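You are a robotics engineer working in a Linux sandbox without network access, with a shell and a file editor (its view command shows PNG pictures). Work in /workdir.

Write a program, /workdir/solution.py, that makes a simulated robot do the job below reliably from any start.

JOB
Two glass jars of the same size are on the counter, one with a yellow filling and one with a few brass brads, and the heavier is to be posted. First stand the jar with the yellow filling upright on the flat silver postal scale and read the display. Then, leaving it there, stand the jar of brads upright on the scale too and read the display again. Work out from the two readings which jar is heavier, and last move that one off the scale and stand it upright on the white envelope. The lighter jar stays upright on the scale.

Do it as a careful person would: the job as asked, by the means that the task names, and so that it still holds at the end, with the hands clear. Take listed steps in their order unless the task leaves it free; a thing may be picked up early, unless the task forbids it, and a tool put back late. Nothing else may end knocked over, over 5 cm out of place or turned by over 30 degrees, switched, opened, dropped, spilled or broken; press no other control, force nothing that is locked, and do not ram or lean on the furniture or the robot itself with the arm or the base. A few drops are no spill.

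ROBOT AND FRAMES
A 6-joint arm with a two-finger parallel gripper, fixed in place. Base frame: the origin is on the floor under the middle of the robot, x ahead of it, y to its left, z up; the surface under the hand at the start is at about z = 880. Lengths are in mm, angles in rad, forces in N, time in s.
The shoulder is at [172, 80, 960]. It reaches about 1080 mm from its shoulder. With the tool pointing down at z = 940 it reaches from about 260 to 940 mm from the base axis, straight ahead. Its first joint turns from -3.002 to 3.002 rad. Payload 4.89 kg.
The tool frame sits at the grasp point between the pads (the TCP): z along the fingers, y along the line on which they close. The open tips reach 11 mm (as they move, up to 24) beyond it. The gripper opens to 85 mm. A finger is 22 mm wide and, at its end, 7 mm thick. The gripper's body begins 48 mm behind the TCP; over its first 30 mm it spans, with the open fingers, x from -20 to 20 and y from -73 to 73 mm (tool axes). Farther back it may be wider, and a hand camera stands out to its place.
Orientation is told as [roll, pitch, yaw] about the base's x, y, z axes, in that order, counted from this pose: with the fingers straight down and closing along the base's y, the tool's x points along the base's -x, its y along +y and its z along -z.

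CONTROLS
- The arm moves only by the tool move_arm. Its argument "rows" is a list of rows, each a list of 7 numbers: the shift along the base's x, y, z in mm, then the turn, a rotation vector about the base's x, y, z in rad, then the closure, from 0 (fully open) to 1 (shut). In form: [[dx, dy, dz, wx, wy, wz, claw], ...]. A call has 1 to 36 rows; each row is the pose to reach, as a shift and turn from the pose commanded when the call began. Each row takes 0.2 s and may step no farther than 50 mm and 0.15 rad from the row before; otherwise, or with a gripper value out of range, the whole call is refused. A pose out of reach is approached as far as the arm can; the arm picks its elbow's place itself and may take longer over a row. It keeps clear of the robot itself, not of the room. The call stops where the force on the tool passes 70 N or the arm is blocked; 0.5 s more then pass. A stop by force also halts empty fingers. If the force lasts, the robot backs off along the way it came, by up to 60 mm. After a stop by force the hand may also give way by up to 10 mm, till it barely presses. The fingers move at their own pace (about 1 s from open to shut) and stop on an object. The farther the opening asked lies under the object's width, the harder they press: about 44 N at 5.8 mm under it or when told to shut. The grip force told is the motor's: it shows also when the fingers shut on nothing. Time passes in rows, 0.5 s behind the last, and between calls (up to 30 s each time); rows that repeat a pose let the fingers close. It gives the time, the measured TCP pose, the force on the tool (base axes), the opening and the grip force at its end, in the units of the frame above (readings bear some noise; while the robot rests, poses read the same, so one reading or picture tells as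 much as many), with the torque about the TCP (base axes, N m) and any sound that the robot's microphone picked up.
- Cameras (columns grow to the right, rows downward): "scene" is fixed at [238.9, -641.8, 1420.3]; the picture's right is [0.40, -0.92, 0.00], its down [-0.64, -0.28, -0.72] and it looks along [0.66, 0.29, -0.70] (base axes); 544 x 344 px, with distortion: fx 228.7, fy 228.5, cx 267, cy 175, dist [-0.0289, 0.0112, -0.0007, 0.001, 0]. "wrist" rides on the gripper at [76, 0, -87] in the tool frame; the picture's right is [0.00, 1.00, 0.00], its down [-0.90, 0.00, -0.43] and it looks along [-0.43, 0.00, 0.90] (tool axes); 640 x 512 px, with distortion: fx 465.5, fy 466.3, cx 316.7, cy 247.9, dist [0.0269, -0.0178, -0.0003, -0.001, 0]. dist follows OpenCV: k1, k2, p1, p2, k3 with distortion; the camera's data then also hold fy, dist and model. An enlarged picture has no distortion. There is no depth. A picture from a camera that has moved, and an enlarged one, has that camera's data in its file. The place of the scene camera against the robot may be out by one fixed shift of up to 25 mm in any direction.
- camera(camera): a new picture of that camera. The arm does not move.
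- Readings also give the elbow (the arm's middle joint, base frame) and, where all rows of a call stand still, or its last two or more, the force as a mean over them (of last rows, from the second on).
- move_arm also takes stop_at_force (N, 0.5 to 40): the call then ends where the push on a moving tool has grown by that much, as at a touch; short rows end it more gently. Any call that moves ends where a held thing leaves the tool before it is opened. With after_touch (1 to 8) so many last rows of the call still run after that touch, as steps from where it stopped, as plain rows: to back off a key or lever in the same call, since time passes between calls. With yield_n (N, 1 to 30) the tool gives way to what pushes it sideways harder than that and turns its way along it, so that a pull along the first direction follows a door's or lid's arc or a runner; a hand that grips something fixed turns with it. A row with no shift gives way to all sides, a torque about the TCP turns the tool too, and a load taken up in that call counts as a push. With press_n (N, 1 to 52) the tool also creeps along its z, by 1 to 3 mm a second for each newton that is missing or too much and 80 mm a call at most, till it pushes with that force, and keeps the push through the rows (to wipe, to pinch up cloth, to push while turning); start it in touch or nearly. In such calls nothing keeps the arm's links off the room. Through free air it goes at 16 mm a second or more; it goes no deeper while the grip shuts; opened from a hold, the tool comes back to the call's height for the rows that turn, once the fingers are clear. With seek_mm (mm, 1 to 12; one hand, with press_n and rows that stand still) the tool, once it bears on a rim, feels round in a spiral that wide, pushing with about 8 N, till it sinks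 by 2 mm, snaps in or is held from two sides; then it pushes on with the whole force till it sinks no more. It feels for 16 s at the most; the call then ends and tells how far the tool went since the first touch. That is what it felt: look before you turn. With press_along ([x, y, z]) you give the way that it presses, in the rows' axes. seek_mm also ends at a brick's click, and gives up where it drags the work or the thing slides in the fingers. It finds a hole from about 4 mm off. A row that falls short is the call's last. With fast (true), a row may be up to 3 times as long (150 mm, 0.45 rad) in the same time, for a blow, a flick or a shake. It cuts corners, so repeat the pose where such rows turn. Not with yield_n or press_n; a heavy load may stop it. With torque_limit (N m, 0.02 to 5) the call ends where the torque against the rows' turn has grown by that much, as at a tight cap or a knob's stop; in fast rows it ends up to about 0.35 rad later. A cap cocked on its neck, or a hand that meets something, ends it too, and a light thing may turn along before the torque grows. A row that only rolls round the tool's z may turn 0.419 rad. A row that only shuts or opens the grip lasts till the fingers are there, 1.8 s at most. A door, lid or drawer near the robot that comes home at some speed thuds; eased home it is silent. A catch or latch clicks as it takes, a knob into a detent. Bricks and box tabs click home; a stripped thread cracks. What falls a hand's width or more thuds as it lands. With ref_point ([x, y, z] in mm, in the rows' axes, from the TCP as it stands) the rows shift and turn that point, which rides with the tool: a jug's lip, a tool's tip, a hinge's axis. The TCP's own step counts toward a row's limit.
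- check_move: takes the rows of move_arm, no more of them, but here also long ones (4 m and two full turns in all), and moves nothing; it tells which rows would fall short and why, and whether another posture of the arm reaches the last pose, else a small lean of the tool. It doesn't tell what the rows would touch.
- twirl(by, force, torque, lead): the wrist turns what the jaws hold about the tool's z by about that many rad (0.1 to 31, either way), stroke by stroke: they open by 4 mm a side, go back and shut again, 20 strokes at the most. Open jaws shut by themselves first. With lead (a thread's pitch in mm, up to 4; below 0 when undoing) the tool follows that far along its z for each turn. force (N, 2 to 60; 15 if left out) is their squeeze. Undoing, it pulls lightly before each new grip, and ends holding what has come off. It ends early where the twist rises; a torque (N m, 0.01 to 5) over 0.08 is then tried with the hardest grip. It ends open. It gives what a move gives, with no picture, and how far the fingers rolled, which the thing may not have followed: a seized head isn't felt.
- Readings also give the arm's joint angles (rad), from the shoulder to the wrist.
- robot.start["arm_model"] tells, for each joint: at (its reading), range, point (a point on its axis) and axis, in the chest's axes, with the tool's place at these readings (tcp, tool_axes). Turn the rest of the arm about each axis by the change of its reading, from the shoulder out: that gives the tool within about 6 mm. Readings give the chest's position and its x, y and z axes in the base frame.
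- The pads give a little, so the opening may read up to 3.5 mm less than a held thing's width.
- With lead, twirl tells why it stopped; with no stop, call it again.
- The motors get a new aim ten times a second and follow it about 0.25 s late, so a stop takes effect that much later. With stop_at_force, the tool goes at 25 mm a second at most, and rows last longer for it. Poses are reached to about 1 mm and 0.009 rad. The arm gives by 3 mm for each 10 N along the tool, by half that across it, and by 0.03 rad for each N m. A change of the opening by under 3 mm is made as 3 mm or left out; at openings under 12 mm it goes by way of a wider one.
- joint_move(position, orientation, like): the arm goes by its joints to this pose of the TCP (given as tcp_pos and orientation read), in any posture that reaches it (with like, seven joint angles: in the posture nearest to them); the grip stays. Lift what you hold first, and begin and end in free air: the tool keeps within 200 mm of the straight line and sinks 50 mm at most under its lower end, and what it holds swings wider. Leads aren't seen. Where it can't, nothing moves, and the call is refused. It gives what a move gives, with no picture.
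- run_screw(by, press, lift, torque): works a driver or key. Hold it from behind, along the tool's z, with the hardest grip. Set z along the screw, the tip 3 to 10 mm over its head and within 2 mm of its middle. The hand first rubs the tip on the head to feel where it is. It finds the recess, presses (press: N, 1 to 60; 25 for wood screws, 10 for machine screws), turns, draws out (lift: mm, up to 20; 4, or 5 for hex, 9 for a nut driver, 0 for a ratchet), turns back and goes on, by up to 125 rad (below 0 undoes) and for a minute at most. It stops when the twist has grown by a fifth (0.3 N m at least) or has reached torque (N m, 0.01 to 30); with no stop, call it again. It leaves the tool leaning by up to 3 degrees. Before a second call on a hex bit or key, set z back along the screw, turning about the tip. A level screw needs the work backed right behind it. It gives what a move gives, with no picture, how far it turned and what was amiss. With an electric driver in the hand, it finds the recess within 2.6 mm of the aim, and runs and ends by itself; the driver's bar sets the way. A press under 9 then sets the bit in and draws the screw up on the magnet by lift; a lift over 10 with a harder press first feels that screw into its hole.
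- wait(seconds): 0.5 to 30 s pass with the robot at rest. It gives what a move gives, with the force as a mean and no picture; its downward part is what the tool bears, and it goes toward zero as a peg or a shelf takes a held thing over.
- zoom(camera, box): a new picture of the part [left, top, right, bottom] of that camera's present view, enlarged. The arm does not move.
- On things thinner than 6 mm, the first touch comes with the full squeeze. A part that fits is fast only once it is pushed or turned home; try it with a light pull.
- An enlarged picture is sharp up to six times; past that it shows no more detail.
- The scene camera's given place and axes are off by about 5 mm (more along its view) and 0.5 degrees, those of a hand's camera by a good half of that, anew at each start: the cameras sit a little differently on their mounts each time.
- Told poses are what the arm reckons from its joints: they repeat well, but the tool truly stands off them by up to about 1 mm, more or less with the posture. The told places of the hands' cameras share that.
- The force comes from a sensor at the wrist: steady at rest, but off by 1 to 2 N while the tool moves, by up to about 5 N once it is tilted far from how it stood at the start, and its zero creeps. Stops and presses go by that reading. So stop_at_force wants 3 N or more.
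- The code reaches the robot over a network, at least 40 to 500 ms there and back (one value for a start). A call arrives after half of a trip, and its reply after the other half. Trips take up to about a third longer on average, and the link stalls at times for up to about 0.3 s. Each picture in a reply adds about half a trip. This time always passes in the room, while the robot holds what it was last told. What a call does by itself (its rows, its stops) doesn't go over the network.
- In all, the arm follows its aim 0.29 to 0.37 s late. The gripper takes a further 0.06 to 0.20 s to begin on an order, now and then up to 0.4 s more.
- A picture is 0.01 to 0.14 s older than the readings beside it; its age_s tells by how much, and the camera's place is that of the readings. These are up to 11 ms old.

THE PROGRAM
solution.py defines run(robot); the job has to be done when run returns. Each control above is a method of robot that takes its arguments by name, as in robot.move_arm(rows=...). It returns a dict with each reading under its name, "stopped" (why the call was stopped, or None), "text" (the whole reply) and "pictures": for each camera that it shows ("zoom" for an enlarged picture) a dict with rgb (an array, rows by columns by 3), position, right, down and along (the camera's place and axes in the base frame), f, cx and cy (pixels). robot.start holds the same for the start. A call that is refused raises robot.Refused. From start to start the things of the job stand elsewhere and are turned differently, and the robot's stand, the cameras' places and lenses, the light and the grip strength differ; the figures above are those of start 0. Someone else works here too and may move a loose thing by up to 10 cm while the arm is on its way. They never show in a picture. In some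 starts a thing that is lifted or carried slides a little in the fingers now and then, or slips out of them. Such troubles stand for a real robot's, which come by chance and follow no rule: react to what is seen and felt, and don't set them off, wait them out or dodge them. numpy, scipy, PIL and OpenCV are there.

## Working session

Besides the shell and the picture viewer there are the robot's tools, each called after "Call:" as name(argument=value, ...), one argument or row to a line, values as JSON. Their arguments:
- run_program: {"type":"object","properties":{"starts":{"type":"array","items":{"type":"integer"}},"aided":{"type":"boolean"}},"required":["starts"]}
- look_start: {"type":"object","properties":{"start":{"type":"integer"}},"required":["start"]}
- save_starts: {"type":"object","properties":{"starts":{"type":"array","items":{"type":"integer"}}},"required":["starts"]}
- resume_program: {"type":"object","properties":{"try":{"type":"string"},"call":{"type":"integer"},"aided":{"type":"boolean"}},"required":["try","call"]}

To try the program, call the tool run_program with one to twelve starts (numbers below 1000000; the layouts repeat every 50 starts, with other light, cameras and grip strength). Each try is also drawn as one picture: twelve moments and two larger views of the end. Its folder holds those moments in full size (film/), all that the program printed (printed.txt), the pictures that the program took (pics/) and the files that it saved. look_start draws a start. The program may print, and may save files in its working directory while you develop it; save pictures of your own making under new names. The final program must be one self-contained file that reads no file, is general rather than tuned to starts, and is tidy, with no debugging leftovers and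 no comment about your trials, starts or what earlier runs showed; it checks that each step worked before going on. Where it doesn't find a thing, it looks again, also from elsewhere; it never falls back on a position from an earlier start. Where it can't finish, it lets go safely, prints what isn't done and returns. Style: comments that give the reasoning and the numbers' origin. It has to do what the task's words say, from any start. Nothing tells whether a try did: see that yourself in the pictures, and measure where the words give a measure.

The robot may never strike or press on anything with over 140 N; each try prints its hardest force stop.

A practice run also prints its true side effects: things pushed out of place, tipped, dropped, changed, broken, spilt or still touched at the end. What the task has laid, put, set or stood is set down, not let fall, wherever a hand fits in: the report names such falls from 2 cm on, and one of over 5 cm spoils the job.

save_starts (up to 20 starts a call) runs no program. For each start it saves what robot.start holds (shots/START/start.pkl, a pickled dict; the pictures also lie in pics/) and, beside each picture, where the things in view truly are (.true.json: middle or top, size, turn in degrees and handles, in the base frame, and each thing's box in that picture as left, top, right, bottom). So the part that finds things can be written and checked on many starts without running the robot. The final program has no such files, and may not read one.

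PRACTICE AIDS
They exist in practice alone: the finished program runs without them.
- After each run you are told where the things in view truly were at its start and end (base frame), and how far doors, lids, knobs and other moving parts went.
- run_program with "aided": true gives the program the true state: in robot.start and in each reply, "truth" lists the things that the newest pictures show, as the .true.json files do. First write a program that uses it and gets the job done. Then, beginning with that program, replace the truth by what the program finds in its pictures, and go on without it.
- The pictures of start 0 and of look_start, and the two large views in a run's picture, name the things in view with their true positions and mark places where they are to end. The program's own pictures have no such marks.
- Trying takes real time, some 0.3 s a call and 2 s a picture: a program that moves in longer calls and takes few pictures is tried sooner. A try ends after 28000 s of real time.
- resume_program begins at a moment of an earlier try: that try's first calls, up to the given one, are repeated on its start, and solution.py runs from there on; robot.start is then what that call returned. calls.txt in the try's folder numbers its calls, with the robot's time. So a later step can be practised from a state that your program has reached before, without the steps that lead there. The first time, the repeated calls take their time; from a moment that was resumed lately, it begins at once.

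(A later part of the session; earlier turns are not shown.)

View /workdir/runs/005_start0/film.png

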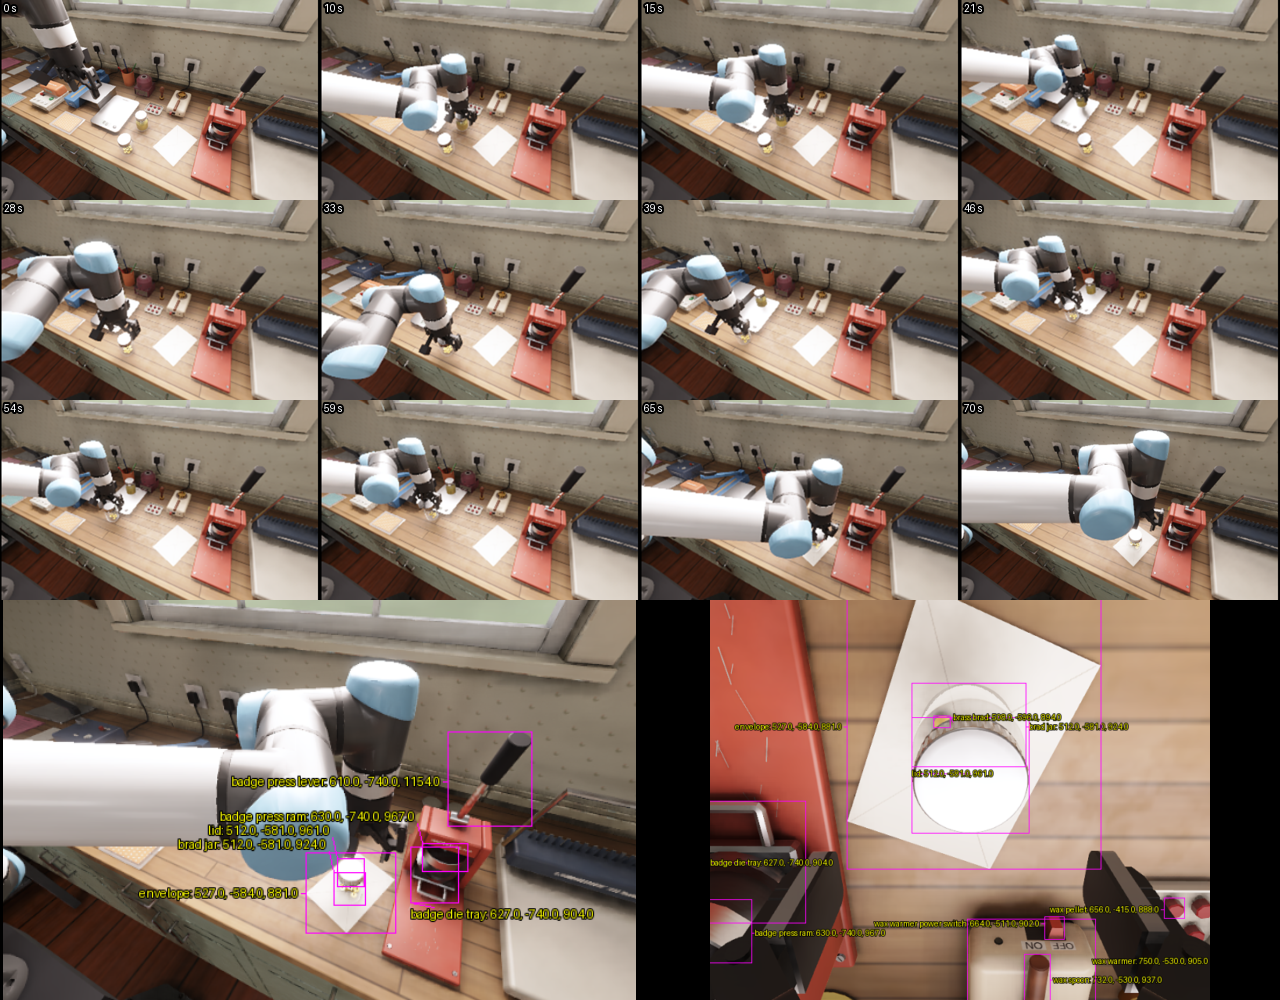

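```bash
cd /workdir; cat > dev/mont.py <<'E'
import sys,cv2,numpy as np,os
out=sys.argv[1]; cols=int(sys.argv[2]); w=int(sys.argv[3]); fs=sys.argv[4:]
ims=[]
h=None
for f in fs:
    im=cv2.imread(f)
    if h is None: h=int(w*im.shape[0]/im.shape[1])
    s=min(w/im.shape[1],h/im.shape[0])
    im=cv2.resize(im,None,fx=s,fy=s,interpolation=cv2.INTER_AREA)
    c=np.zeros((h,w,3),np.uint8); c[:min(h,im.shape[0]),:min(w,im.shape[1])]=im[:h,:w]
    lab=f.split('/'); lab=(lab[1] if len(lab)>2 else '')+' '+lab[-1][:-4]
    cv2.putText(c,lab,(3,14),0,0.45,(0,255,0),1); ims.append(c)
while len(ims)%cols: ims.append(ims[0]*0)
cv2.imwrite(out,np.vstack([np.hstack(ims[i:i+cols]) for i in range(0,len(ims),cols)]))
E
p=runs/005_start0/pics; python3 dev/mont.py dev/a.png 3 520 $p/002_wrist.png $p/004_wrist.png $p/009_wrist.png $p/014_wrist.png $p/021_wrist.png $p/022_zoom.png $p/025_wrist.png $p/030_wrist.png $p/056_wrist.png; cat $p/022_zoom.json; python3 -c "
import cv2;print(cv2.imread('$p/022_zoom.png').shape)"; head -20 runs/005_start0/calls.txt | cut -c1-150
```

```text
{"position": [406.1, -244.5, 1116.6], "right": [0.0006, 1.0, -0.0001], "down": [0.9019, -0.0005, 0.4319], "along": [0.4319, -0.0004, -0.9019], "f": 933.8, "cx": 313.0, "cy": 255.6, "age_s": 0.066}(512, 640, 3)
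1 1.6 s move_arm
2 1.8 s camera
3 4.8 s move_arm
4 4.9 s camera
5 9.7 s move_arm
6 10.9 s wait
7 13.1 s move_arm
8 13.2 s camera
9 14.2 s move_arm
10 15.4 s wait
11 17.7 s move_arm
12 17.8 s camera
13 19.8 s move_arm
14 21.0 s wait
15 22.5 s move_arm
16 23.8 s move_arm
17 25.3 s move_arm
18 25.4 s camera
19 25.6 s zoom
20 27.5 s move_arm
```

View /workdir/dev/a.png

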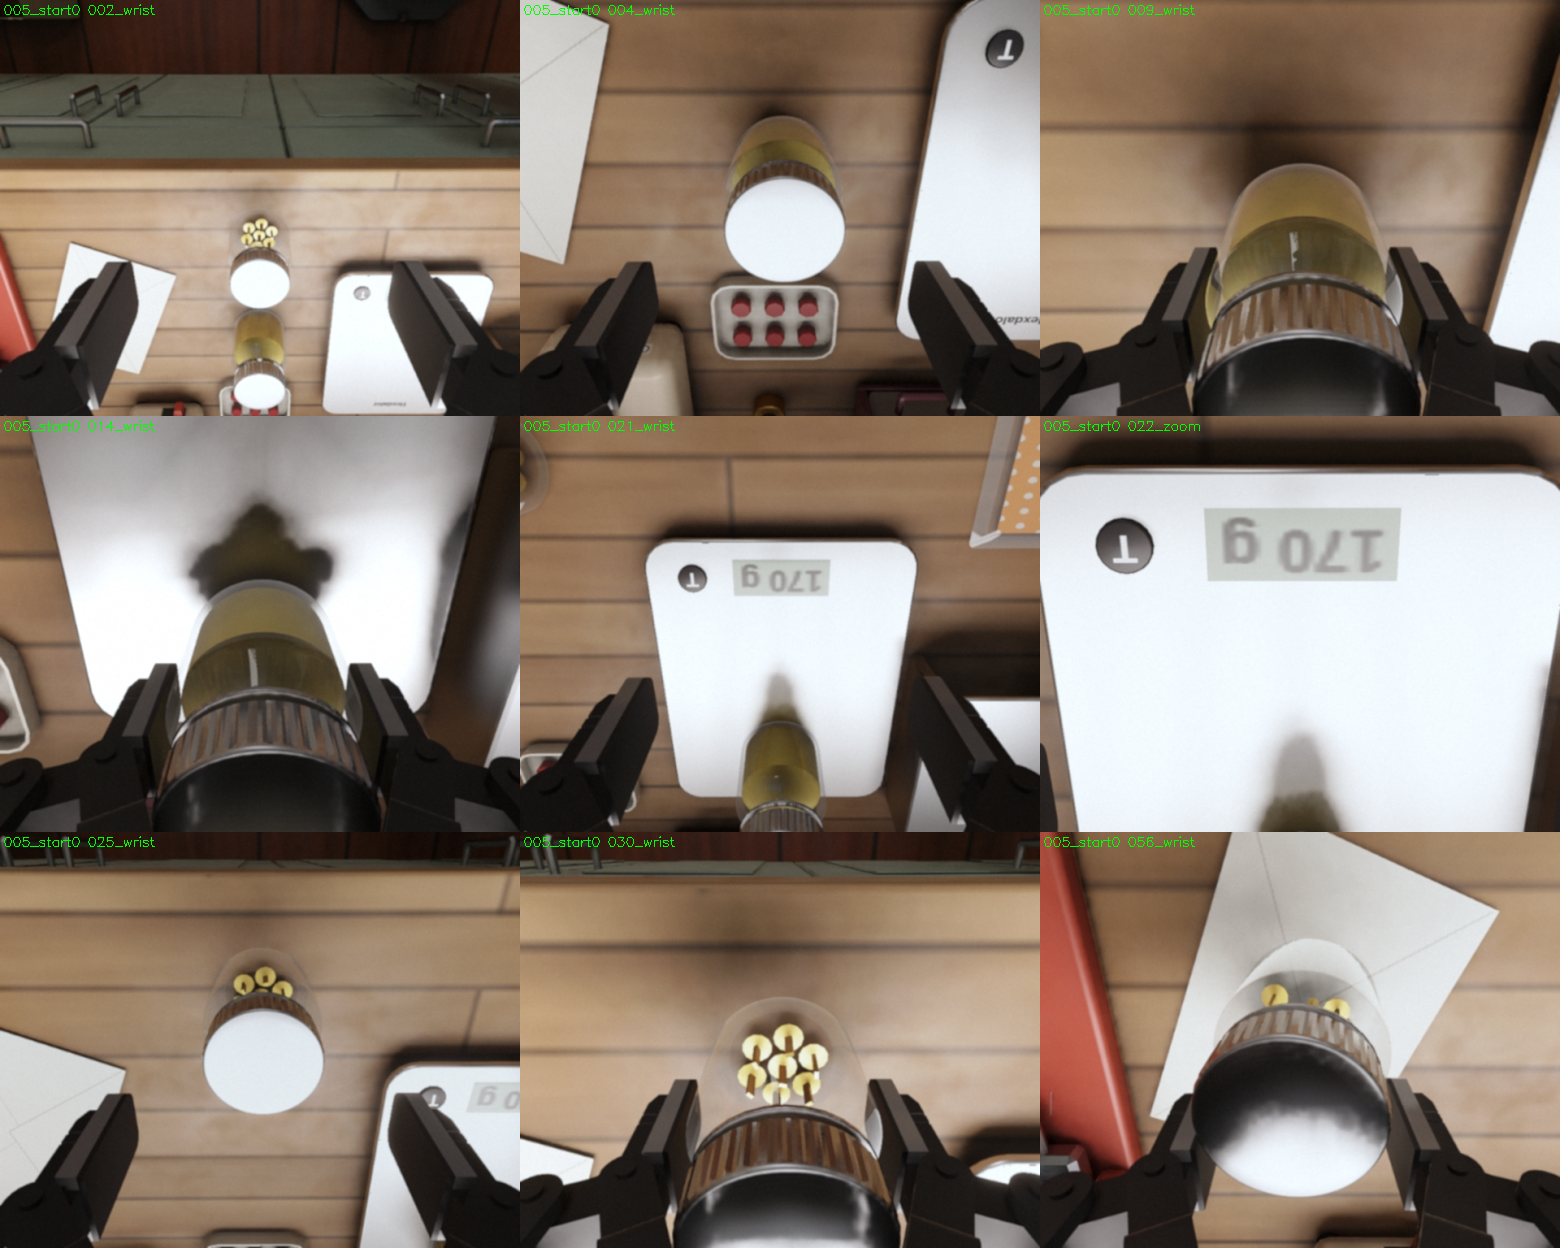

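```bash
cd /workdir; cat > solution.py <<'E'
import numpy as np
from scipy.spatial.transform import Rotation as Rot
def run(robot):
    p=np.array(robot.start['tcp_pos']); c=robot.start['pictures']['scene']['position']
    for off in ([0,0,-240],[50,-80,-240],[-50,80,-240],[0,0,-100]):
        d=c+off-p
        print(off,robot.check_move(rows=[[*map(float,d),0,0,0,0]])['text'])
    # go up and turn the hand so the camera faces the scene camera
    def mv(d,w,n):
        r=robot.move_arm(rows=[[*map(float,np.array(d)*(i+1)/n),*map(float,np.array(w)*(i+1)/n),0.] for i in range(n)])
        print(r['tcp_pos'],r['orientation'],r['stopped'])
    mv([0,0,130],[0,0,0],5)
    mv([-80,130,60],[-1.5,0,0],14)
    robot.camera(camera='wrist')
    mv([0,0,0],[0,0,-0.7],8)
    robot.camera(camera='wrist')
    mv([0,0,0],[0,0,-0.5],8)
    robot.camera(camera='wrist')
E
```

```text
(no output)
```

Call:
run_program(
  starts=[1],
  aided=true,
)

```text
start 1: the program ran to its end; ended at 8 s after 11 calls; force stops 0; side effects: none; picture: runs/006_start1/film.png
truly, at the start (base frame, mm): bell jar middle [550.0, -460.0, 921.0], turned 90.0 degrees; postal scale pan top [588.0, -295.0, 898.0], turned -90.0 degrees; brad jar middle [420.0, -460.0, 921.0], turned 90.0 degrees; envelope middle [529.0, -584.0, 881.0], turned 86.0 degrees; bag sealer arm middle [625.0, -40.0, 1027.0], turned to -0.0 degrees (shut 0.0, open 24.0); bag sealer middle [650.0, -103.0, 924.0], turned -90.0 degrees; card sleeve middle [420.0, -100.0, 883.0], turned -180.0 degrees; postal scale middle [570.0, -295.0, 889.0], turned -90.0 degrees; price labeller print button middle [484.0, 78.0, 923.0], slid to -0.0 (shut 0.0, open 3.0); postal scale tare button middle [484.0, -350.0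, 899.0], slid to -0.0 (shut 0.0, open 2.0); price labeller six dollar button middle [448.0, 72.0, 923.0], slid to -0.0 (shut 0.0, open 3.0); coloured pencil middle [812.0, -202.0, 957.0], turned 174.0 degrees; price labeller five dollar button middle [448.0, 104.0, 923.0], slid to -0.0 (shut 0.0, open 3.0); price labeller middle [500.0, 153.0, 925.0], turned -90.0 degrees; coloured pencil middle [832.0, -229.0, 958.0], turned -66.0 degrees; coloured pencil middle [846.0, -198.0, 957.0], turned 54.0 degrees
truly, at the end (base frame, mm): bell jar middle [550.0, -460.0, 921.0], turned 90.0 degrees; postal scale pan top [588.0, -295.0, 898.0], turned -90.0 degrees; brad jar middle [420.0, -460.0, 921.0], turned 90.0 degrees; envelope middle [529.0, -584.0, 881.0], turned 86.0 degrees; bag sealer arm middle [625.0, -40.0, 1027.0], turned to -0.0 degrees (shut 0.0, open 24.0); price labeller six dollar button middle [448.0, 72.0, 923.0], slid to -0.0 (shut 0.0, open 3.0); price labeller print button middle [484.0, 78.0, 923.0], slid to -0.0 (shut 0.0, open 3.0); price labeller five dollar button middle [448.0, 104.0, 923.0], slid to -0.0 (shut 0.0, open 3.0); price labeller four dollar button middle [448.0, 136.0, 923.0], slid to -0.0 (shut 0.0, open 3.0); price labeller middle [500.0, 153.0, 925.0], turned -90.0 degrees; bag sealer middle [650.0, -103.0, 924.0], turned -90.0 degrees; card sleeve middle [420.0, -100.0, 883.0], turned -180.0 degrees; price labeller power switch middle [488.0, 167.0, 926.0], slid to 0.0 (shut 0.0, open 14.0)
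truly, parts that move: bag sealer arm turns from 0 (shut) to 24 (open) degrees: -0 at the start, -0 to -0 on the way, -0 at the end; price labeller print button slides from 0 (shut) to 3 (open) mm: -0 at the start, -0 to -0 on the way, -0 at the end; postal scale tare button slides from 0 (shut) to 2 (open) mm: -0 at the start, -0 to -0 on the way, -0 at the end; price labeller six dollar button slides from 0 (shut) to 3 (open) mm: -0 at the start, -0 to -0 on the way, -0 at the end; price labeller five dollar button slides from 0 (shut) to 3 (open) mm: -0 at the start, -0 to -0 on the way, -0 at the end; price labeller four dollar button slides from 0 (shut) to 3 (open) mm: -0 at the start, -0 to -0 on the way, -0 at the end; price labeller power switch slides from 0 (shut) to 14 (open) mm: 0 at the start, 0 to 0 on the way, 0 at the end
[0, 0, -240] every row is in reach
[50, -80, -240] every row is in reach
[-50, 80, -240] every row is in reach
[0, 0, -100] every row is in reach
[541.0, -146.3, 1252.9] [0.0, -0.002, 0.0] None
[474.2, -36.8, 1303.5] [-1.262, -0.002, 0.003] None
[474.2, -36.9, 1303.4] [-1.26, -0.002, 0.003] None
[474.2, -36.9, 1303.4] [-1.26, -0.002, 0.003] None
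```

```bash
cd /workdir; p=runs/006_start1/pics; ls $p; python3 dev/mont.py dev/a.png 2 520 $(ls $p/*wrist.png | sed -n 2p) $(ls runs/006_start1/film/* | tail -1); cat $(ls $p/*wrist.json | sed -n 2p)
```

```text
000_scene.json
000_scene.png
000_wrist.json
000_wrist.png
008_wrist.json
008_wrist.png
010_wrist.json
010_wrist.png
012_wrist.json
012_wrist.png
{"position": [396.8, 46.1, 1330.1], "right": [0.0002, 0.3045, -0.9525], "down": [0.9011, 0.4131, 0.1322], "along": [0.4338, -0.8583, -0.2742], "f": 465.5, "cx": 316.7, "cy": 247.9, "fy": 466.3, "dist": [0.0269, -0.0178, -0.0003, -0.001, 0], "model": "radial", "age_s": 0.036}
```

View /workdir/dev/a.png

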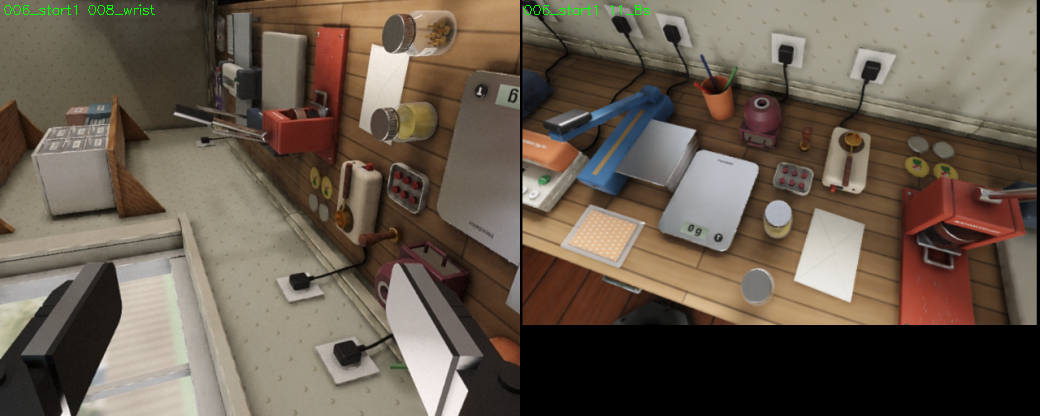

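```bash
cd /workdir; cat > solution.py <<'E'
import numpy as np, pickle, json
from scipy.spatial.transform import Rotation as Rot
NAMES=('bell jar','brad jar','postal scale pan','envelope')
def run(robot):
    S={'T':{},'claw':0.0,'n':0,'held':None}
    T=S['T']; log=open('log.txt','w')
    def P(*a): print(*a,file=log,flush=True)
    def note(r,tag):
        if 'tcp_pos' in r: S['r']=r
        for t in r.get('truth') or []:
            n=t['name']
            if n in NAMES:
                c=np.array(t.get('centre',t.get('top')))
                if n in T and n!=S['held'] and np.linalg.norm(c-T[n]['c'])>3: P('MOVED',n,T[n]['c'],c,t['yaw'],t.get('tilt'),'during',tag,S['r']['tcp_pos'])
                t['c']=c; T[n]=t
        if 'tcp_pos' in r:
            h=S['held']
            P(tag,r['time'],r['tcp_pos'],'F',r.get('mean force',r['ft_force']),'gap',r['finger_gap'],r['finger_force'],(r['stopped'] or '')[:60],('rel',np.round(T[h]['c']-r['tcp_pos'],1),T[h]['tilt']) if h else '', [l for l in r['text'].split('\n') if 'sound' in l or 'hear' in l])
        return r
    def keep(r,tag):
        for c,p in r['pictures'].items():
            q=dict(p); q['truth']=r.get('truth'); q['tag']=tag; q['tcp']=S['r']['tcp_pos']; q['gap']=S['r']['finger_gap']; q['known']={n:{k:v for k,v in t.items()} for n,t in T.items()}
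            S['n']+=1; pickle.dump(q,open('p%02d_%s.pkl'%(S['n'],tag),'wb'))
    def cam(tag,c='wrist'): keep(note(robot.camera(camera=c),tag),tag)
    note(robot.start,'start')
    def go(p,claw=None,step=40,tag='go',hold=0,**k):
        p=np.array(p,float); cur=np.array(S['r']['tcp_pos'],float)
        if claw is not None: S['claw']=claw
        d=p-cur; n=min(34,max(1,int(np.ceil(np.linalg.norm(d)/step))))
        w=-np.array(S['r']['orientation'])*(S['held'] is None)
        rows=[[*(d*(i+1)/n),*(w*(i+1)/n),S['claw']] for i in range(n)]
        rows+= [rows[-1]]*hold
        return note(robot.move_arm(rows=[[float(x) for x in w] for w in rows],**k),tag)
    def grip(c,tag):
        S['claw']=c
        return note(robot.move_arm(rows=[[0,0,0,0,0,0,c]]*3),tag)
    pos=lambda:np.array(S['r']['tcp_pos'])
    C=lambda n:T[n]['c']
    go([*pos()[:2],1170],tag='rise')
    b=C('bell jar')
    go([b[0]-70,b[1]+90,1170],tag='over'); cam('overA')
    go([b[0]-70,b[1]-100,1150],tag='over'); cam('overB')
    G=46
    def pick(n):
        for i in range(4):
            p=C(n).copy(); z0=T[n]['foot_top_z'][0]
            go([*pos()[:2],max(pos()[2],z0+135)],tag='up')
            go([p[0],p[1],z0+135],tag='above',claw=0)
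            cam('hover')
            if np.linalg.norm(C(n)-p)<3: break
        go([p[0],p[1],z0+G],tag='down',stop_at_force=6)
        cam('around')
        grip(1.0,'shut'); S['held']=n
        go(pos()+[0,0,8],tag='lift',step=4,hold=3)
        cam('held')
    def slipped():
        r=S['r']
        return bool(r['stopped']) or abs(r['finger_gap']-59.5)>2
    def carry(n,legs):
        for i,p in enumerate(legs):
            for k in range(4):
                go(p,tag='carry',step=25,stop_at_force=5)
                bad=slipped()
                cam('slip' if bad else 'carry')
                if not bad: break
                note(robot.wait(seconds=0.6),'wait')
                z0=T[n]['foot_top_z'][0]
                if abs(S['r']['finger_gap']-59.5)<2 and 'left' not in (S['r']['stopped'] or ''):
                    dz=p[2]-G-8+41.5-C(n)[2]
                grip(0,'open'); S['held']=None; pick(n)
                go([*pos()[:2],p[2]],tag='relift',step=5)
    def put(z0):
        go([*pos()[:2],z0+G-4],tag='lower',step=2,stop_at_force=3.5)
        grip(0,'open'); n=S['held']; S['held']=None
        go([*pos()[:2],z0+135],tag='up'); cam('placed')
    def read():
        pan=C('postal scale pan')
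        go([pan[0]-104,pan[1],1040],tag='readpose'); cam('read')
        keep(robot.zoom(camera='wrist',box=[250,110,390,222]),'zoom')
        go([pan[0]-40,pan[1]-30,1060],tag='readpose'); cam('read2')
    def onto(n,dx):
        pick(n); pan=C('postal scale pan'); lo=880+G+8; hi=898+G+8; x=pan[0]-30; y=pan[1]-85-45
        carry(n,[[x,y,lo],[x,y,hi],[x if dx<0 else x,pan[1]-40,hi],[pan[0]+dx,pan[1],hi]] if dx>0 else [[x-6,y,lo],[x-6,y,hi],[pan[0]+dx,pan[1],hi]])
        put(898); read()
    onto('bell jar',36); onto('brad jar',-36)
    pick('brad jar'); pan=C('postal scale pan'); e=C('envelope')
    carry('brad jar',[[pan[0]-36,pan[1]-130,898+G+8],[pan[0]-36,pan[1]-130,882+G+8],[e[0],e[1],882+G+8]])
    e=C('envelope')
    carry('brad jar',[[e[0],e[1],882+G+8]])
    put(882)
    go([e[0]-20,e[1]+60,1130],tag='final'); cam('final')
E
```

```text
(no output)
```

Call:
run_program(
  starts=[0,1,2,3],
  aided=true,
)

```text
start 0: the program ran to its end; ended at 403 s after 314 calls; force stops 0; side effects: brass brad tipped; brass brad tipped; brass brad tipped; brass brad tipped; picture: runs/007_start0/film.png
truly, at the start (base frame, mm): bell jar middle [550.0, -410.0, 921.0], turned 90.0 degrees; postal scale pan top [588.0, -245.0, 898.0], turned -90.0 degrees; brad jar middle [420.0, -410.0, 921.0], turned 90.0 degrees; envelope middle [527.0, -584.0, 881.0], turned 68.0 degrees; lid middle [420.0, -410.0, 959.0], turned 90.0 degrees; lid middle [550.0, -410.0, 959.0], turned 90.0 degrees; postal scale tare button middle [484.0, -300.0, 899.0], slid to -0.0 (shut 0.0, open 2.0); brass brad middle [415.0, -397.0, 892.0], turned 1.0 degrees; brass brad middle [429.0, -400.0, 892.0], turned -56.0 degrees; brass brad middle [407.0, -408.0, 892.0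], turned -77.0 degrees; brass brad middle [420.0, -410.0, 892.0], turned 76.0 degrees; brass brad middle [411.0, -420.0, 892.0], turned 28.0 degrees; postal scale middle [570.0, -245.0, 889.0], turned -90.0 degrees; wax pellet middle [656.0, -391.0, 888.0], turned 55.0 degrees; card sleeve middle [420.0, -50.0, 883.0], turned 180.0 degrees; wax pellet middle [656.0, -415.0, 888.0], turned 108.0 degrees
truly, at the end (base frame, mm): bell jar middle [624.0, -246.0, 939.0], turned 90.0 degrees; postal scale pan top [588.0, -245.0, 898.0], turned -90.0 degrees; brad jar middle [527.0, -584.0, 924.0], turned 77.0 degrees; envelope middle [527.0, -584.0, 881.0], turned 68.0 degrees; lid middle [527.0, -584.0, 961.0], turned 77.0 degrees; badge press lever middle [610.0, -740.0, 1154.0], turned to -0.0 degrees (shut 0.0, open 55.0); brass brad middle [521.0, -570.0, 890.0], turned -161.0 degrees; brass brad middle [533.0, -569.0, 894.0], turned 57.0 degrees; brass brad middle [512.0, -591.0, 890.0], turned 147.0 degrees; wax warmer power switch middle [664.0, -511.0, 902.0], slid to 0.0 (shut 0.0, open 14.0); wax pellet middle [656.0, -439.0, 888.0], turned 51.0 degrees; badge press ram middle [630.0, -740.0, 967.0], slid to -0.0 (shut 0.0, open 29.0); wax pellet middle [656.0, -415.0, 888.0], turned 108.0 degrees; wax spoon middle [732.0, -530.0, 937.0], turned -90.0 degrees; wax pellet middle [684.0, -439.0, 888.0], turned 55.0 degrees; wax pellet middle [656.0, -391.0, 888.0], turned 55.0 degrees
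truly, parts that move: postal scale tare button slides from 0 (shut) to 2 (open) mm: -0 at the start, -0 to -0 on the way, -0 at the end; badge press lever turns from 0 (shut) to 55 (open) degrees: -0 at the start, -0 to -0 on the way, -0 at the end; wax warmer power switch slides from 0 (shut) to 14 (open) mm: 0 at the start, 0 to 0 on the way, 0 at the end; badge press ram slides from 0 (shut) to 29 (open) mm: -0 at the start, -0 to -0 on the way, -0 at the end; shavings tray slides from 0 (shut) to 60 (open) mm: 0 at the start, 0 to 0 on the way, 0 at the end; bag sealer arm turns from 0 (shut) to 24 (open) degrees: -0 at the start, -0 to -0 on the way, -0 at the end; badge die tray slides from 0 (shut) to 125 (open) mm: 0 at the start, 0 to 0 on the way, 0 at the end

start 1: the program ran to its end; ended at 204 s after 151 calls; force stops 0; side effects: brass brad tipped; brass brad tipped; brass brad tipped; brass brad tipped; brass brad tipped; picture: runs/007_start1/film.png
truly, at the start (base frame, mm): bell jar middle [550.0, -460.0, 921.0], turned 90.0 degrees; postal scale pan top [588.0, -295.0, 898.0], turned -90.0 degrees; brad jar middle [420.0, -460.0, 921.0], turned 90.0 degrees; envelope middle [529.0, -584.0, 881.0], turned 86.0 degrees; bag sealer arm middle [625.0, -40.0, 1027.0], turned to -0.0 degrees (shut 0.0, open 24.0); bag sealer middle [650.0, -103.0, 924.0], turned -90.0 degrees; card sleeve middle [420.0, -100.0, 883.0], turned -180.0 degrees; postal scale middle [570.0, -295.0, 889.0], turned -90.0 degrees; price labeller print button middle [484.0, 78.0, 923.0], slid to -0.0 (shut 0.0, open 3.0); postal scale tare button middle [484.0, -350.0, 899.0], slid to -0.0 (shut 0.0, open 2.0); price labeller six dollar button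 middle [448.0, 72.0, 923.0], slid to -0.0 (shut 0.0, open 3.0); coloured pencil middle [812.0, -202.0, 957.0], turned 174.0 degrees; price labeller five dollar button middle [448.0, 104.0, 923.0], slid to -0.0 (shut 0.0, open 3.0); price labeller middle [500.0, 153.0, 925.0], turned -90.0 degrees; coloured pencil middle [832.0, -229.0, 958.0], turned -66.0 degrees; coloured pencil middle [846.0, -198.0, 957.0], turned 54.0 degrees
truly, at the end (base frame, mm): bell jar middle [624.0, -295.0, 939.0], turned 90.0 degrees; postal scale pan top [588.0, -295.0, 898.0], turned -90.0 degrees; brad jar middle [528.0, -584.0, 924.0], turned 98.0 degrees; envelope middle [529.0, -584.0, 881.0], turned 86.0 degrees; lid middle [528.0, -584.0, 961.0], turned 98.0 degrees; brass brad middle [532.0, -568.0, 890.0], turned 18.0 degrees; brass brad middle [539.0, -571.0, 890.0], turned 162.0 degrees; brass brad middle [512.0, -595.0, 894.0], turned -57.0 degrees; wax warmer power switch middle [664.0, -561.0, 902.0], slid to 0.0 (shut 0.0, open 14.0); wax pellet middle [656.0, -489.0, 888.0], turned 51.0 degrees; badge press lever middle [610.0, -790.0, 1154.0], turned to -0.0 degrees (shut 0.0, open 55.0); wax pellet middle [656.0, -465.0, 888.0], turned 108.0 degrees; postal scale tare button middle [484.0, -350.0, 899.0], slid to -0.0 (shut 0.0, open 2.0); wax pellet middle [656.0, -441.0, 888.0], turned 55.0 degrees; lid middle [624.0, -295.0, 977.0], turned 90.0 degrees; wax pellet middle [684.0, -489.0, 888.0], turned 55.0 degrees
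truly, parts that move: bag sealer arm turns from 0 (shut) to 24 (open) degrees: -0 at the start, -0 to -0 on the way, -0 at the end; price labeller print button slides from 0 (shut) to 3 (open) mm: -0 at the start, -0 to -0 on the way, -0 at the end; postal scale tare button slides from 0 (shut) to 2 (open) mm: -0 at the start, -0 to -0 on the way, -0 at the end; price labeller six dollar button slides from 0 (shut) to 3 (open) mm: -0 at the start, -0 to -0 on the way, -0 at the end; price labeller five dollar button slides from 0 (shut) to 3 (open) mm: -0 at the start, -0 to -0 on the way, -0 at the end; wax warmer power switch slides from 0 (shut) to 14 (open) mm: 0 at the start, 0 to 0 on the way, 0 at the end; badge press lever turns from 0 (shut) to 55 (open) degrees: -0 at the start, -0 to -0 on the way, -0 at the end; badge press ram slides from 0 (shut) to 29 (open) mm: -0 at the start, -0 to -0 on the way, -0 at the end

start 2: the program ran to its end; ended at 284 s after 227 calls; force stops 0; side effects: brass brad tipped; brass brad tipped; brass brad tipped; brass brad tipped; brass brad tipped; picture: runs/007_start2/film.png
truly, at the start (base frame, mm): bell jar middle [550.0, -410.0, 921.0], turned 90.0 degrees; postal scale pan top [588.0, -245.0, 898.0], turned -90.0 degrees; brad jar middle [420.0, -410.0, 921.0], turned 90.0 degrees; envelope middle [511.0, -567.0, 881.0], turned 24.0 degrees; postal scale middle [570.0, -245.0, 889.0], turned -90.0 degrees; lid middle [550.0, -410.0, 959.0], turned 90.0 degrees; postal scale tare button middle [484.0, -300.0, 899.0], slid to -0.0 (shut 0.0, open 2.0); bag sealer arm middle [625.0, 10.0, 1027.0], turned to -0.0 degrees (shut 0.0, open 24.0); lid middle [420.0, -410.0, 959.0], turned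 90.0 degrees; wax pellet middle [656.0, -391.0, 888.0], turned 55.0 degrees; pencil sharpener middle [790.0, -300.0, 934.0], turned -90.0 degrees; wax pellet middle [684.0, -391.0, 888.0], turned 55.0 degrees; wax pellet middle [656.0, -415.0, 888.0], turned 108.0 degrees; shavings tray middle [778.0, -300.0, 900.0], slid to 0.0 (shut 0.0, open 60.0); wax dish middle [670.0, -415.0, 886.0], turned -90.0 degrees; wax pellet middle [684.0, -415.0, 888.0], turned 117.0 degrees
truly, at the end (base frame, mm): bell jar middle [624.0, -246.0, 939.0], turned 90.0 degrees; postal scale pan top [588.0, -245.0, 898.0], turned -90.0 degrees; brad jar middle [510.0, -567.0, 924.0], turned 86.0 degrees; envelope middle [511.0, -567.0, 881.0], turned 24.0 degrees; lid middle [510.0, -567.0, 961.0], turned 86.0 degrees; brass brad middle [514.0, -556.0, 890.0], turned 89.0 degrees; brass brad middle [503.0, -575.0, 890.0], turned 127.0 degrees; brass brad middle [491.0, -566.0, 894.0], turned 46.0 degrees; brass brad middle [503.0, -585.0, 890.0], turned -65.0 degrees; badge press lever middle [610.0, -740.0, 1154.0], turned to -0.0 degrees (shut 0.0, open 55.0); wax warmer power switch middle [664.0, -511.0, 902.0], slid to 0.0 (shut 0.0, open 14.0); wax pellet middle [656.0, -439.0, 888.0], turned 51.0 degrees; wax pellet middle [656.0, -415.0, 888.0], turned 108.0 degrees; postal scale tare button middle [484.0, -300.0, 899.0], slid to -0.0 (shut 0.0, open 2.0); wax pellet middle [656.0, -391.0, 888.0], turned 55.0 degrees; badge press ram middle [630.0, -740.0, 967.0], slid to -0.0 (shut 0.0, open 29.0)
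truly, parts that move: postal scale tare button slides from 0 (shut) to 2 (open) mm: -0 at the start, -0 to -0 on the way, -0 at the end; bag sealer arm turns from 0 (shut) to 24 (open) degrees: -0 at the start, -0 to -0 on the way, -0 at the end; shavings tray slides from 0 (shut) to 60 (open) mm: 0 at the start, 0 to 0 on the way, 0 at the end; badge press lever turns from 0 (shut) to 55 (open) degrees: -0 at the start, -0 to -0 on the way, -0 at the end; wax warmer power switch slides from 0 (shut) to 14 (open) mm: 0 at the start, 0 to 0 on the way, 0 at the end; badge press ram slides from 0 (shut) to 29 (open) mm: -0 at the start, -0 to -0 on the way, -0 at the end; badge die tray slides from 0 (shut) to 125 (open) mm: 0 at the start, 0 to 0 on the way, 0 at the end

start 3: the program ran to its end; ended at 197 s after 114 calls; force stops 0; side effects: brass brad tipped; brass brad tipped; picture: runs/007_start3/film.png
truly, at the start (base frame, mm): bell jar middle [550.0, -460.0, 921.0], turned 90.0 degrees; postal scale pan top [588.0, -295.0, 898.0], turned -90.0 degrees; brad jar middle [420.0, -460.0, 921.0], turned 90.0 degrees; envelope middle [480.0, -623.0, 881.0], turned -128.0 degrees; bag sealer arm middle [625.0, -40.0, 1027.0], turned to -0.0 degrees (shut 0.0, open 24.0); bag sealer middle [650.0, -103.0, 924.0], turned -90.0 degrees; card sleeve middle [420.0, -100.0, 883.0], turned -180.0 degrees; postal scale middle [570.0, -295.0, 889.0], turned -90.0 degrees; price labeller print button middle [484.0, 78.0, 923.0], slid to -0.0 (shut 0.0, open 3.0); price labeller six dollar button middle [448.0, 72.0, 923.0], slid to -0.0 (shut 0.0, open 3.0); postal scale tare button middle [484.0, -350.0, 899.0], slid to -0.0 (shut 0.0,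 open 2.0); coloured pencil middle [812.0, -202.0, 957.0], turned 174.0 degrees; price labeller five dollar button middle [448.0, 104.0, 923.0], slid to -0.0 (shut 0.0, open 3.0); price labeller middle [500.0, 153.0, 925.0], turned -90.0 degrees; coloured pencil middle [832.0, -229.0, 958.0], turned -66.0 degrees; coloured pencil middle [846.0, -198.0, 957.0], turned 54.0 degrees
truly, at the end (base frame, mm): bell jar middle [625.0, -296.0, 939.0], turned 90.0 degrees; postal scale pan top [588.0, -295.0, 898.0], turned -90.0 degrees; brad jar middle [480.0, -624.0, 924.0], turned 90.0 degrees; envelope middle [480.0, -623.0, 881.0], turned -128.0 degrees; lid middle [480.0, -624.0, 961.0], turned 90.0 degrees; brass brad middle [478.0, -604.0, 894.0], turned -23.0 degrees; brass brad middle [471.0, -620.0, 890.0], turned -10.0 degrees; brass brad middle [465.0, -617.0, 894.0], turned -79.0 degrees; badge press lever middle [610.0, -790.0, 1154.0], turned to -0.0 degrees (shut 0.0, open 55.0); wax warmer power switch middle [664.0, -561.0, 902.0], slid to 0.0 (shut 0.0, open 14.0); postal scale tare button middle [484.0, -350.0, 899.0], slid to -0.0 (shut 0.0, open 2.0); wax pellet middle [656.0, -489.0, 888.0], turned 51.0 degrees; wax pellet middle [656.0, -465.0, 888.0], turned 108.0 degrees; badge press ram middle [630.0, -790.0, 967.0], slid to -0.0 (shut 0.0, open 29.0); wax pellet middle [656.0, -441.0, 888.0], turned 55.0 degrees; wax pellet middle [684.0, -489.0, 888.0], turned 55.0 degrees
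truly, parts that move: bag sealer arm turns from 0 (shut) to 24 (open) degrees: -0 at the start, -0 to -0 on the way, -0 at the end; price labeller print button slides from 0 (shut) to 3 (open) mm: -0 at the start, -0 to -0 on the way, -0 at the end; price labeller six dollar button slides from 0 (shut) to 3 (open) mm: -0 at the start, -0 to -0 on the way, -0 at the end; postal scale tare button slides from 0 (shut) to 2 (open) mm: -0 at the start, -0 to -0 on the way, -0 at the end; price labeller five dollar button slides from 0 (shut) to 3 (open) mm: -0 at the start, -0 to -0 on the way, -0 at the end; wax warmer power switch slides from 0 (shut) to 14 (open) mm: 0 at the start, 0 to 0 on the way, 0 at the end; badge press lever turns from 0 (shut) to 55 (open) degrees: -0 at the start, -0 to -0 on the way, -0 at the end; badge press ram slides from 0 (shut) to 29 (open) mm: -0 at the start, -0 to -0 on the way, -0 at the end
```

```bash
cd /workdir; ls runs/007_start3 | head -8 | tr '\n' ' '; cut -c1-190 runs/007_start3/log.txt | sed 's/array//g; s/stopped in//' | head -75
```

```text
calls.txt film film.png log.txt p01_overA.pkl p02_overB.pkl p03_hover.pkl p04_around.pkl start 0.0 [543.1, -137.7, 1125.0] F [0.0, 0.0, 0.0] gap 85.1 0.0   []
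rise 1.2 [542.9, -137.8, 1170.2] F [0.0, -0.6, -0.5] gap 85.1 0.1   []
over 3.6 [480.4, -370.5, 1169.6] F [-0.5, -0.1, -0.3] gap 85.1 0.0   []
over 6.4 [479.3, -559.7, 1149.9] F [-0.5, -0.5, -0.4] gap 85.1 0.0   []
up 8.3 [480.2, -560.0, 1149.8] F [-0.6, -0.3, -0.1] gap 85.1 0.1   []
above 10.4 [549.5, -459.1, 1015.1] F [-0.1, -0.3, 0.5] gap 85.1 0.0   []
down 15.7 [549.9, -460.3, 926.6] F [-0.1, -1.0, -0.2] gap 85.1 0.0   []
shut 18.6 [549.6, -460.0, 927.3] F [-0.24, -0.07, 1.42] gap 59.9 35.2   []
lift 20.6 [550.4, -460.3, 934.4] F [-0.07, -0.23, -1.87] gap 59.9 35.7  ('rel', ([ 0.6, -0.7, -5.4]), 0) []
carry 23.7 [557.6, -424.7, 934.2] F [-0.2, -0.3, -1.8] gap 59.6 35.4  ('rel', ([ 0.4, -0.3, -6.2]), 0) []
carry 26.1 [557.8, -425.2, 951.4] F [-0.5, -0.3, -1.7] gap 59.6 34.8  ('rel', ([ 0.2, -0.8, -6.4]), 0) []
carry 31.4 [558.3, -335.7, 952.0] F [-0.3, -0.5, -1.6] gap 59.6 34.4  ('rel', ([ 0.7, -0.3, -6. ]), 0) []
carry 36.1 [623.8, -294.7, 952.5] F [-0.1, 0.1, -1.4] gap 59.6 34.2  ('rel', ([ 0.2, -0.3, -6.5]), 0) []
lower 39.1 [624.0, -295.2, 945.6] F [0.1, -0.4, 0.3] gap 59.6 34.4  row 7: the force on the tool changed by as much a ('rel', ([ 1. , -0.8, -5.6]), 0) []
open 41.1 [623.9, -295.1, 945.6] F [-0.1, -0.26, 0.18] gap 85.1 0.0  ('rel', ([ 1.1, -0.9, -6.6]), 0) []
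up 42.7 [623.8, -294.3, 1033.1] F [0.1, -0.6, -0.8] gap 85.1 0.0   []
readpose 45.3 [483.8, -295.2, 1040.0] F [0.0, -0.1, 0.1] gap 85.1 0.0   []
readpose 48.0 [548.1, -324.8, 1059.8] F [-0.5, -0.3, 0.2] gap 85.1 0.1   []
up 49.9 [548.5, -325.6, 1059.6] F [-0.3, 0.2, 0.3] gap 85.1 0.0   []
above 52.1 [419.4, -459.9, 1015.3] F [0.3, -0.3, -0.5] gap 85.1 0.0   []
down 57.4 [420.4, -459.2, 925.7] F [-0.2, -0.1, 0.2] gap 85.1 0.1   []
shut 60.3 [420.3, -459.3, 925.9] F [-0.23, -0.05, 0.23] gap 62.8 34.5   []
lift 62.3 [421.1, -459.8, 934.1] F [-0.02, -0.11, -2.14] gap 62.8 35.4  ('rel', ([-0.1, -0.2, -4.1]), 0) []
carry 69.3 [551.8, -424.7, 934.0] F [0.0, -0.3, -2.0] gap 62.8 34.1  ('rel', ([ 0.2, -0.3, -5. ]), 0) []
wait 71.5 [551.8, -424.8, 934.1] F [0.03, -0.31, -2.04] gap 62.5 34.0  ('rel', ([ 0.2, -0.2, -5.1]), 0) []
open 73.5 [551.8, -424.8, 934.1] F [-0.02, -0.32, -0.6] gap 85.1 0.0  ('rel', ([  0.2,  -0.2, -13.1]), 0) []
up 75.2 [551.5, -424.5, 1014.5] F [-0.5, 0.1, -0.2] gap 85.1 0.0   []
above 76.5 [552.1, -425.2, 1015.6] F [0.2, -0.4, 0.0] gap 85.1 0.1   []
down 81.7 [551.9, -425.2, 925.5] F [0.1, -0.3, 0.3] gap 85.1 0.1   []
shut 84.6 [551.9, -425.1, 925.6] F [0.35, -0.44, 0.25] gap 63.2 34.6   []
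lift 86.6 [551.7, -424.7, 933.3] F [0.03, -0.22, -2.14] gap 63.2 34.7  ('rel', ([ 0.3, -0.3, -4.3]), 0) []
relift 88.5 [551.7, -424.7, 933.7] F [0.2, -0.1, -1.9] gap 63.2 35.0  ('rel', ([ 0.3, -0.3, -3.7]), 0) []
carry 89.7 [552.7, -425.4, 934.7] F [0.4, -0.5, -2.2] gap 63.2 33.9  ('rel', ([-0.7, -0.6, -3.7]), 0) []
wait 91.9 [552.7, -425.4, 934.7] F [0.19, -0.34, -2.23] gap 63.2 34.4  ('rel', ([-0.7, -0.6, -3.7]), 0) []
open 94.2 [552.7, -425.4, 934.7] F [0.07, -0.41, -0.82] gap 85.1 0.0  ('rel', ([ -0.7,  -0.6, -13.7]), 0) []
up 95.8 [551.7, -424.9, 1015.1] F [0.1, 0.3, -0.6] gap 85.1 0.2   []
above 97.0 [552.3, -426.9, 1014.6] F [-0.5, 0.1, -0.6] gap 85.1 0.0   []
down 102.3 [552.1, -425.9, 925.9] F [0.3, -0.3, -0.2] gap 85.1 0.1   []
shut 105.2 [552.0, -425.9, 925.8] F [0.18, -0.34, -0.05] gap 62.8 34.8   []
lift 107.2 [552.2, -425.7, 933.9] F [0.06, -0.02, -2.54] gap 62.8 34.9  ('rel', ([-0.2, -0.3, -3.9]), 0) []
relift 109.2 [552.2, -425.7, 933.9] F [0.0, -0.1, -2.6] gap 62.8 34.8  ('rel', ([-0.2, -0.3, -3.9]), 0) []
carry 110.4 [551.1, -425.0, 934.6] F [-0.1, 0.2, -2.7] gap 62.8 34.8  ('rel', ([ 0.9, -1. , -4.6]), 0) []
wait 112.5 [551.1, -425.0, 934.5] F [-0.39, 0.04, -2.65] gap 62.5 34.4  ('rel', ([ 0.9, -1. , -4.5]), 0) []
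open 114.6 [552.1, -424.6, 934.5] F [-0.23, -0.46, -0.94] gap 85.1 0.1  ('rel', ([ -0.1,  -2.4, -13.5]), 0) []
up 116.3 [551.7, -424.6, 1014.9] F [0.1, 0.0, -0.8] gap 85.1 0.0   []
above 117.5 [552.3, -426.6, 1014.9] F [0.0, 0.0, -0.3] gap 85.1 0.1   []
down 122.7 [551.8, -427.6, 926.2] F [-0.1, -0.3, -0.4] gap 85.1 0.0   []
shut 125.8 [551.8, -427.3, 926.9] F [-0.11, -0.27, 1.03] gap 60.5 35.0   []
lift 127.9 [551.4, -427.2, 933.4] F [-0.06, -0.29, -2.21] gap 60.5 35.3  ('rel', ([ 0.6, -0.8, -5.4]), 0) []
relift 129.7 [551.6, -427.3, 934.4] F [0.0, -0.3, -2.4] gap 60.5 34.6  ('rel', ([ 0.4, -0.7, -5.4]), 0) []
carry 131.0 [552.3, -425.3, 933.9] F [0.0, -0.4, -2.6] gap 60.5 34.4  ('rel', ([ 0.7, -0.7, -5.9]), 0) []
carry 133.4 [552.4, -425.3, 952.2] F [0.2, -0.2, -2.3] gap 59.9 34.7  ('rel', ([ 0.6, -0.7, -5.2]), 0) []
carry 140.3 [551.6, -295.2, 952.2] F [-0.5, -0.4, -1.9] gap 59.9 33.4  ('rel', ([ 0.4, -0.8, -5.2]), 0) []
lower 143.1 [551.5, -294.7, 945.3] F [0.0, -0.4, -0.9] gap 59.9 32.9  row 7: the force on the tool changed by as much a ('rel', ([ 0.5, -0.3, -5.3]), 0) []
open 145.2 [551.5, -294.7, 945.3] F [0.04, -0.42, -0.71] gap 85.1 0.0  ('rel', ([ 0.5, -0.3, -6.3]), 0) []
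up 146.8 [551.5, -294.8, 1033.3] F [-0.2, -0.4, -0.6] gap 85.1 0.1   []
readpose 148.8 [484.2, -295.0, 1039.3] F [-0.2, 0.0, -0.4] gap 85.1 0.0   []
readpose 151.8 [548.3, -324.8, 1059.8] F [-0.2, -0.9, -0.9] gap 85.1 0.0   []
up 153.7 [548.5, -324.9, 1060.2] F [-0.1, 0.0, -0.9] gap 85.1 0.2   []
above 155.1 [551.4, -294.5, 1032.5] F [0.0, -0.6, -0.8] gap 85.1 0.1   []
down 160.4 [552.0, -295.1, 944.2] F [-0.3, -0.3, -0.8] gap 85.1 0.1   []
shut 163.4 [551.9, -294.9, 944.6] F [-0.38, -0.51, -0.15] gap 60.8 34.9   []
lift 165.4 [552.5, -295.2, 952.4] F [-0.45, -0.11, -2.22] gap 60.8 34.7  ('rel', ([ 0.5, -0.8, -5.4]), 0) []
carry 172.3 [551.1, -425.5, 952.4] F [-0.7, 0.1, -2.7] gap 60.5 33.8  ('rel', ([ 0.9, -0.5, -5.4]), 0) []
carry 174.6 [551.7, -424.8, 935.8] F [-0.3, -0.2, -2.1] gap 60.5 33.6  ('rel', ([ 0.3, -0.2, -5.8]), 0) []
carry 184.8 [480.3, -623.0, 936.1] F [-0.4, -0.1, -1.9] gap 59.9 32.8  ('rel', ([-0.3, -1. , -5.1]), 0) []
carry 186.6 [480.3, -622.9, 936.0] F [-0.7, -0.5, -1.9] gap 59.9 32.2  ('rel', ([-0.3, -1.1, -5. ]), 0) []
lower 189.4 [480.6, -623.0, 929.4] F [-0.2, -0.2, -0.3] gap 59.9 31.8  row 6: the force on the tool changed by as much a ('rel', ([ 0.4,  0. , -5.4]), 0) []
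open 191.7 [480.6, -623.0, 929.4] F [-0.4, -0.2, -0.45] gap 85.1 0.0  ('rel', ([-0.6, -1. , -5.4]), 0) []
up 193.3 [480.2, -623.0, 1017.1] F [-0.7, 0.2, -0.6] gap 85.1 0.0   []
final 195.9 [460.1, -562.8, 1129.8] F [-0.9, -0.5, -0.3] gap 85.1 0.1   []
```

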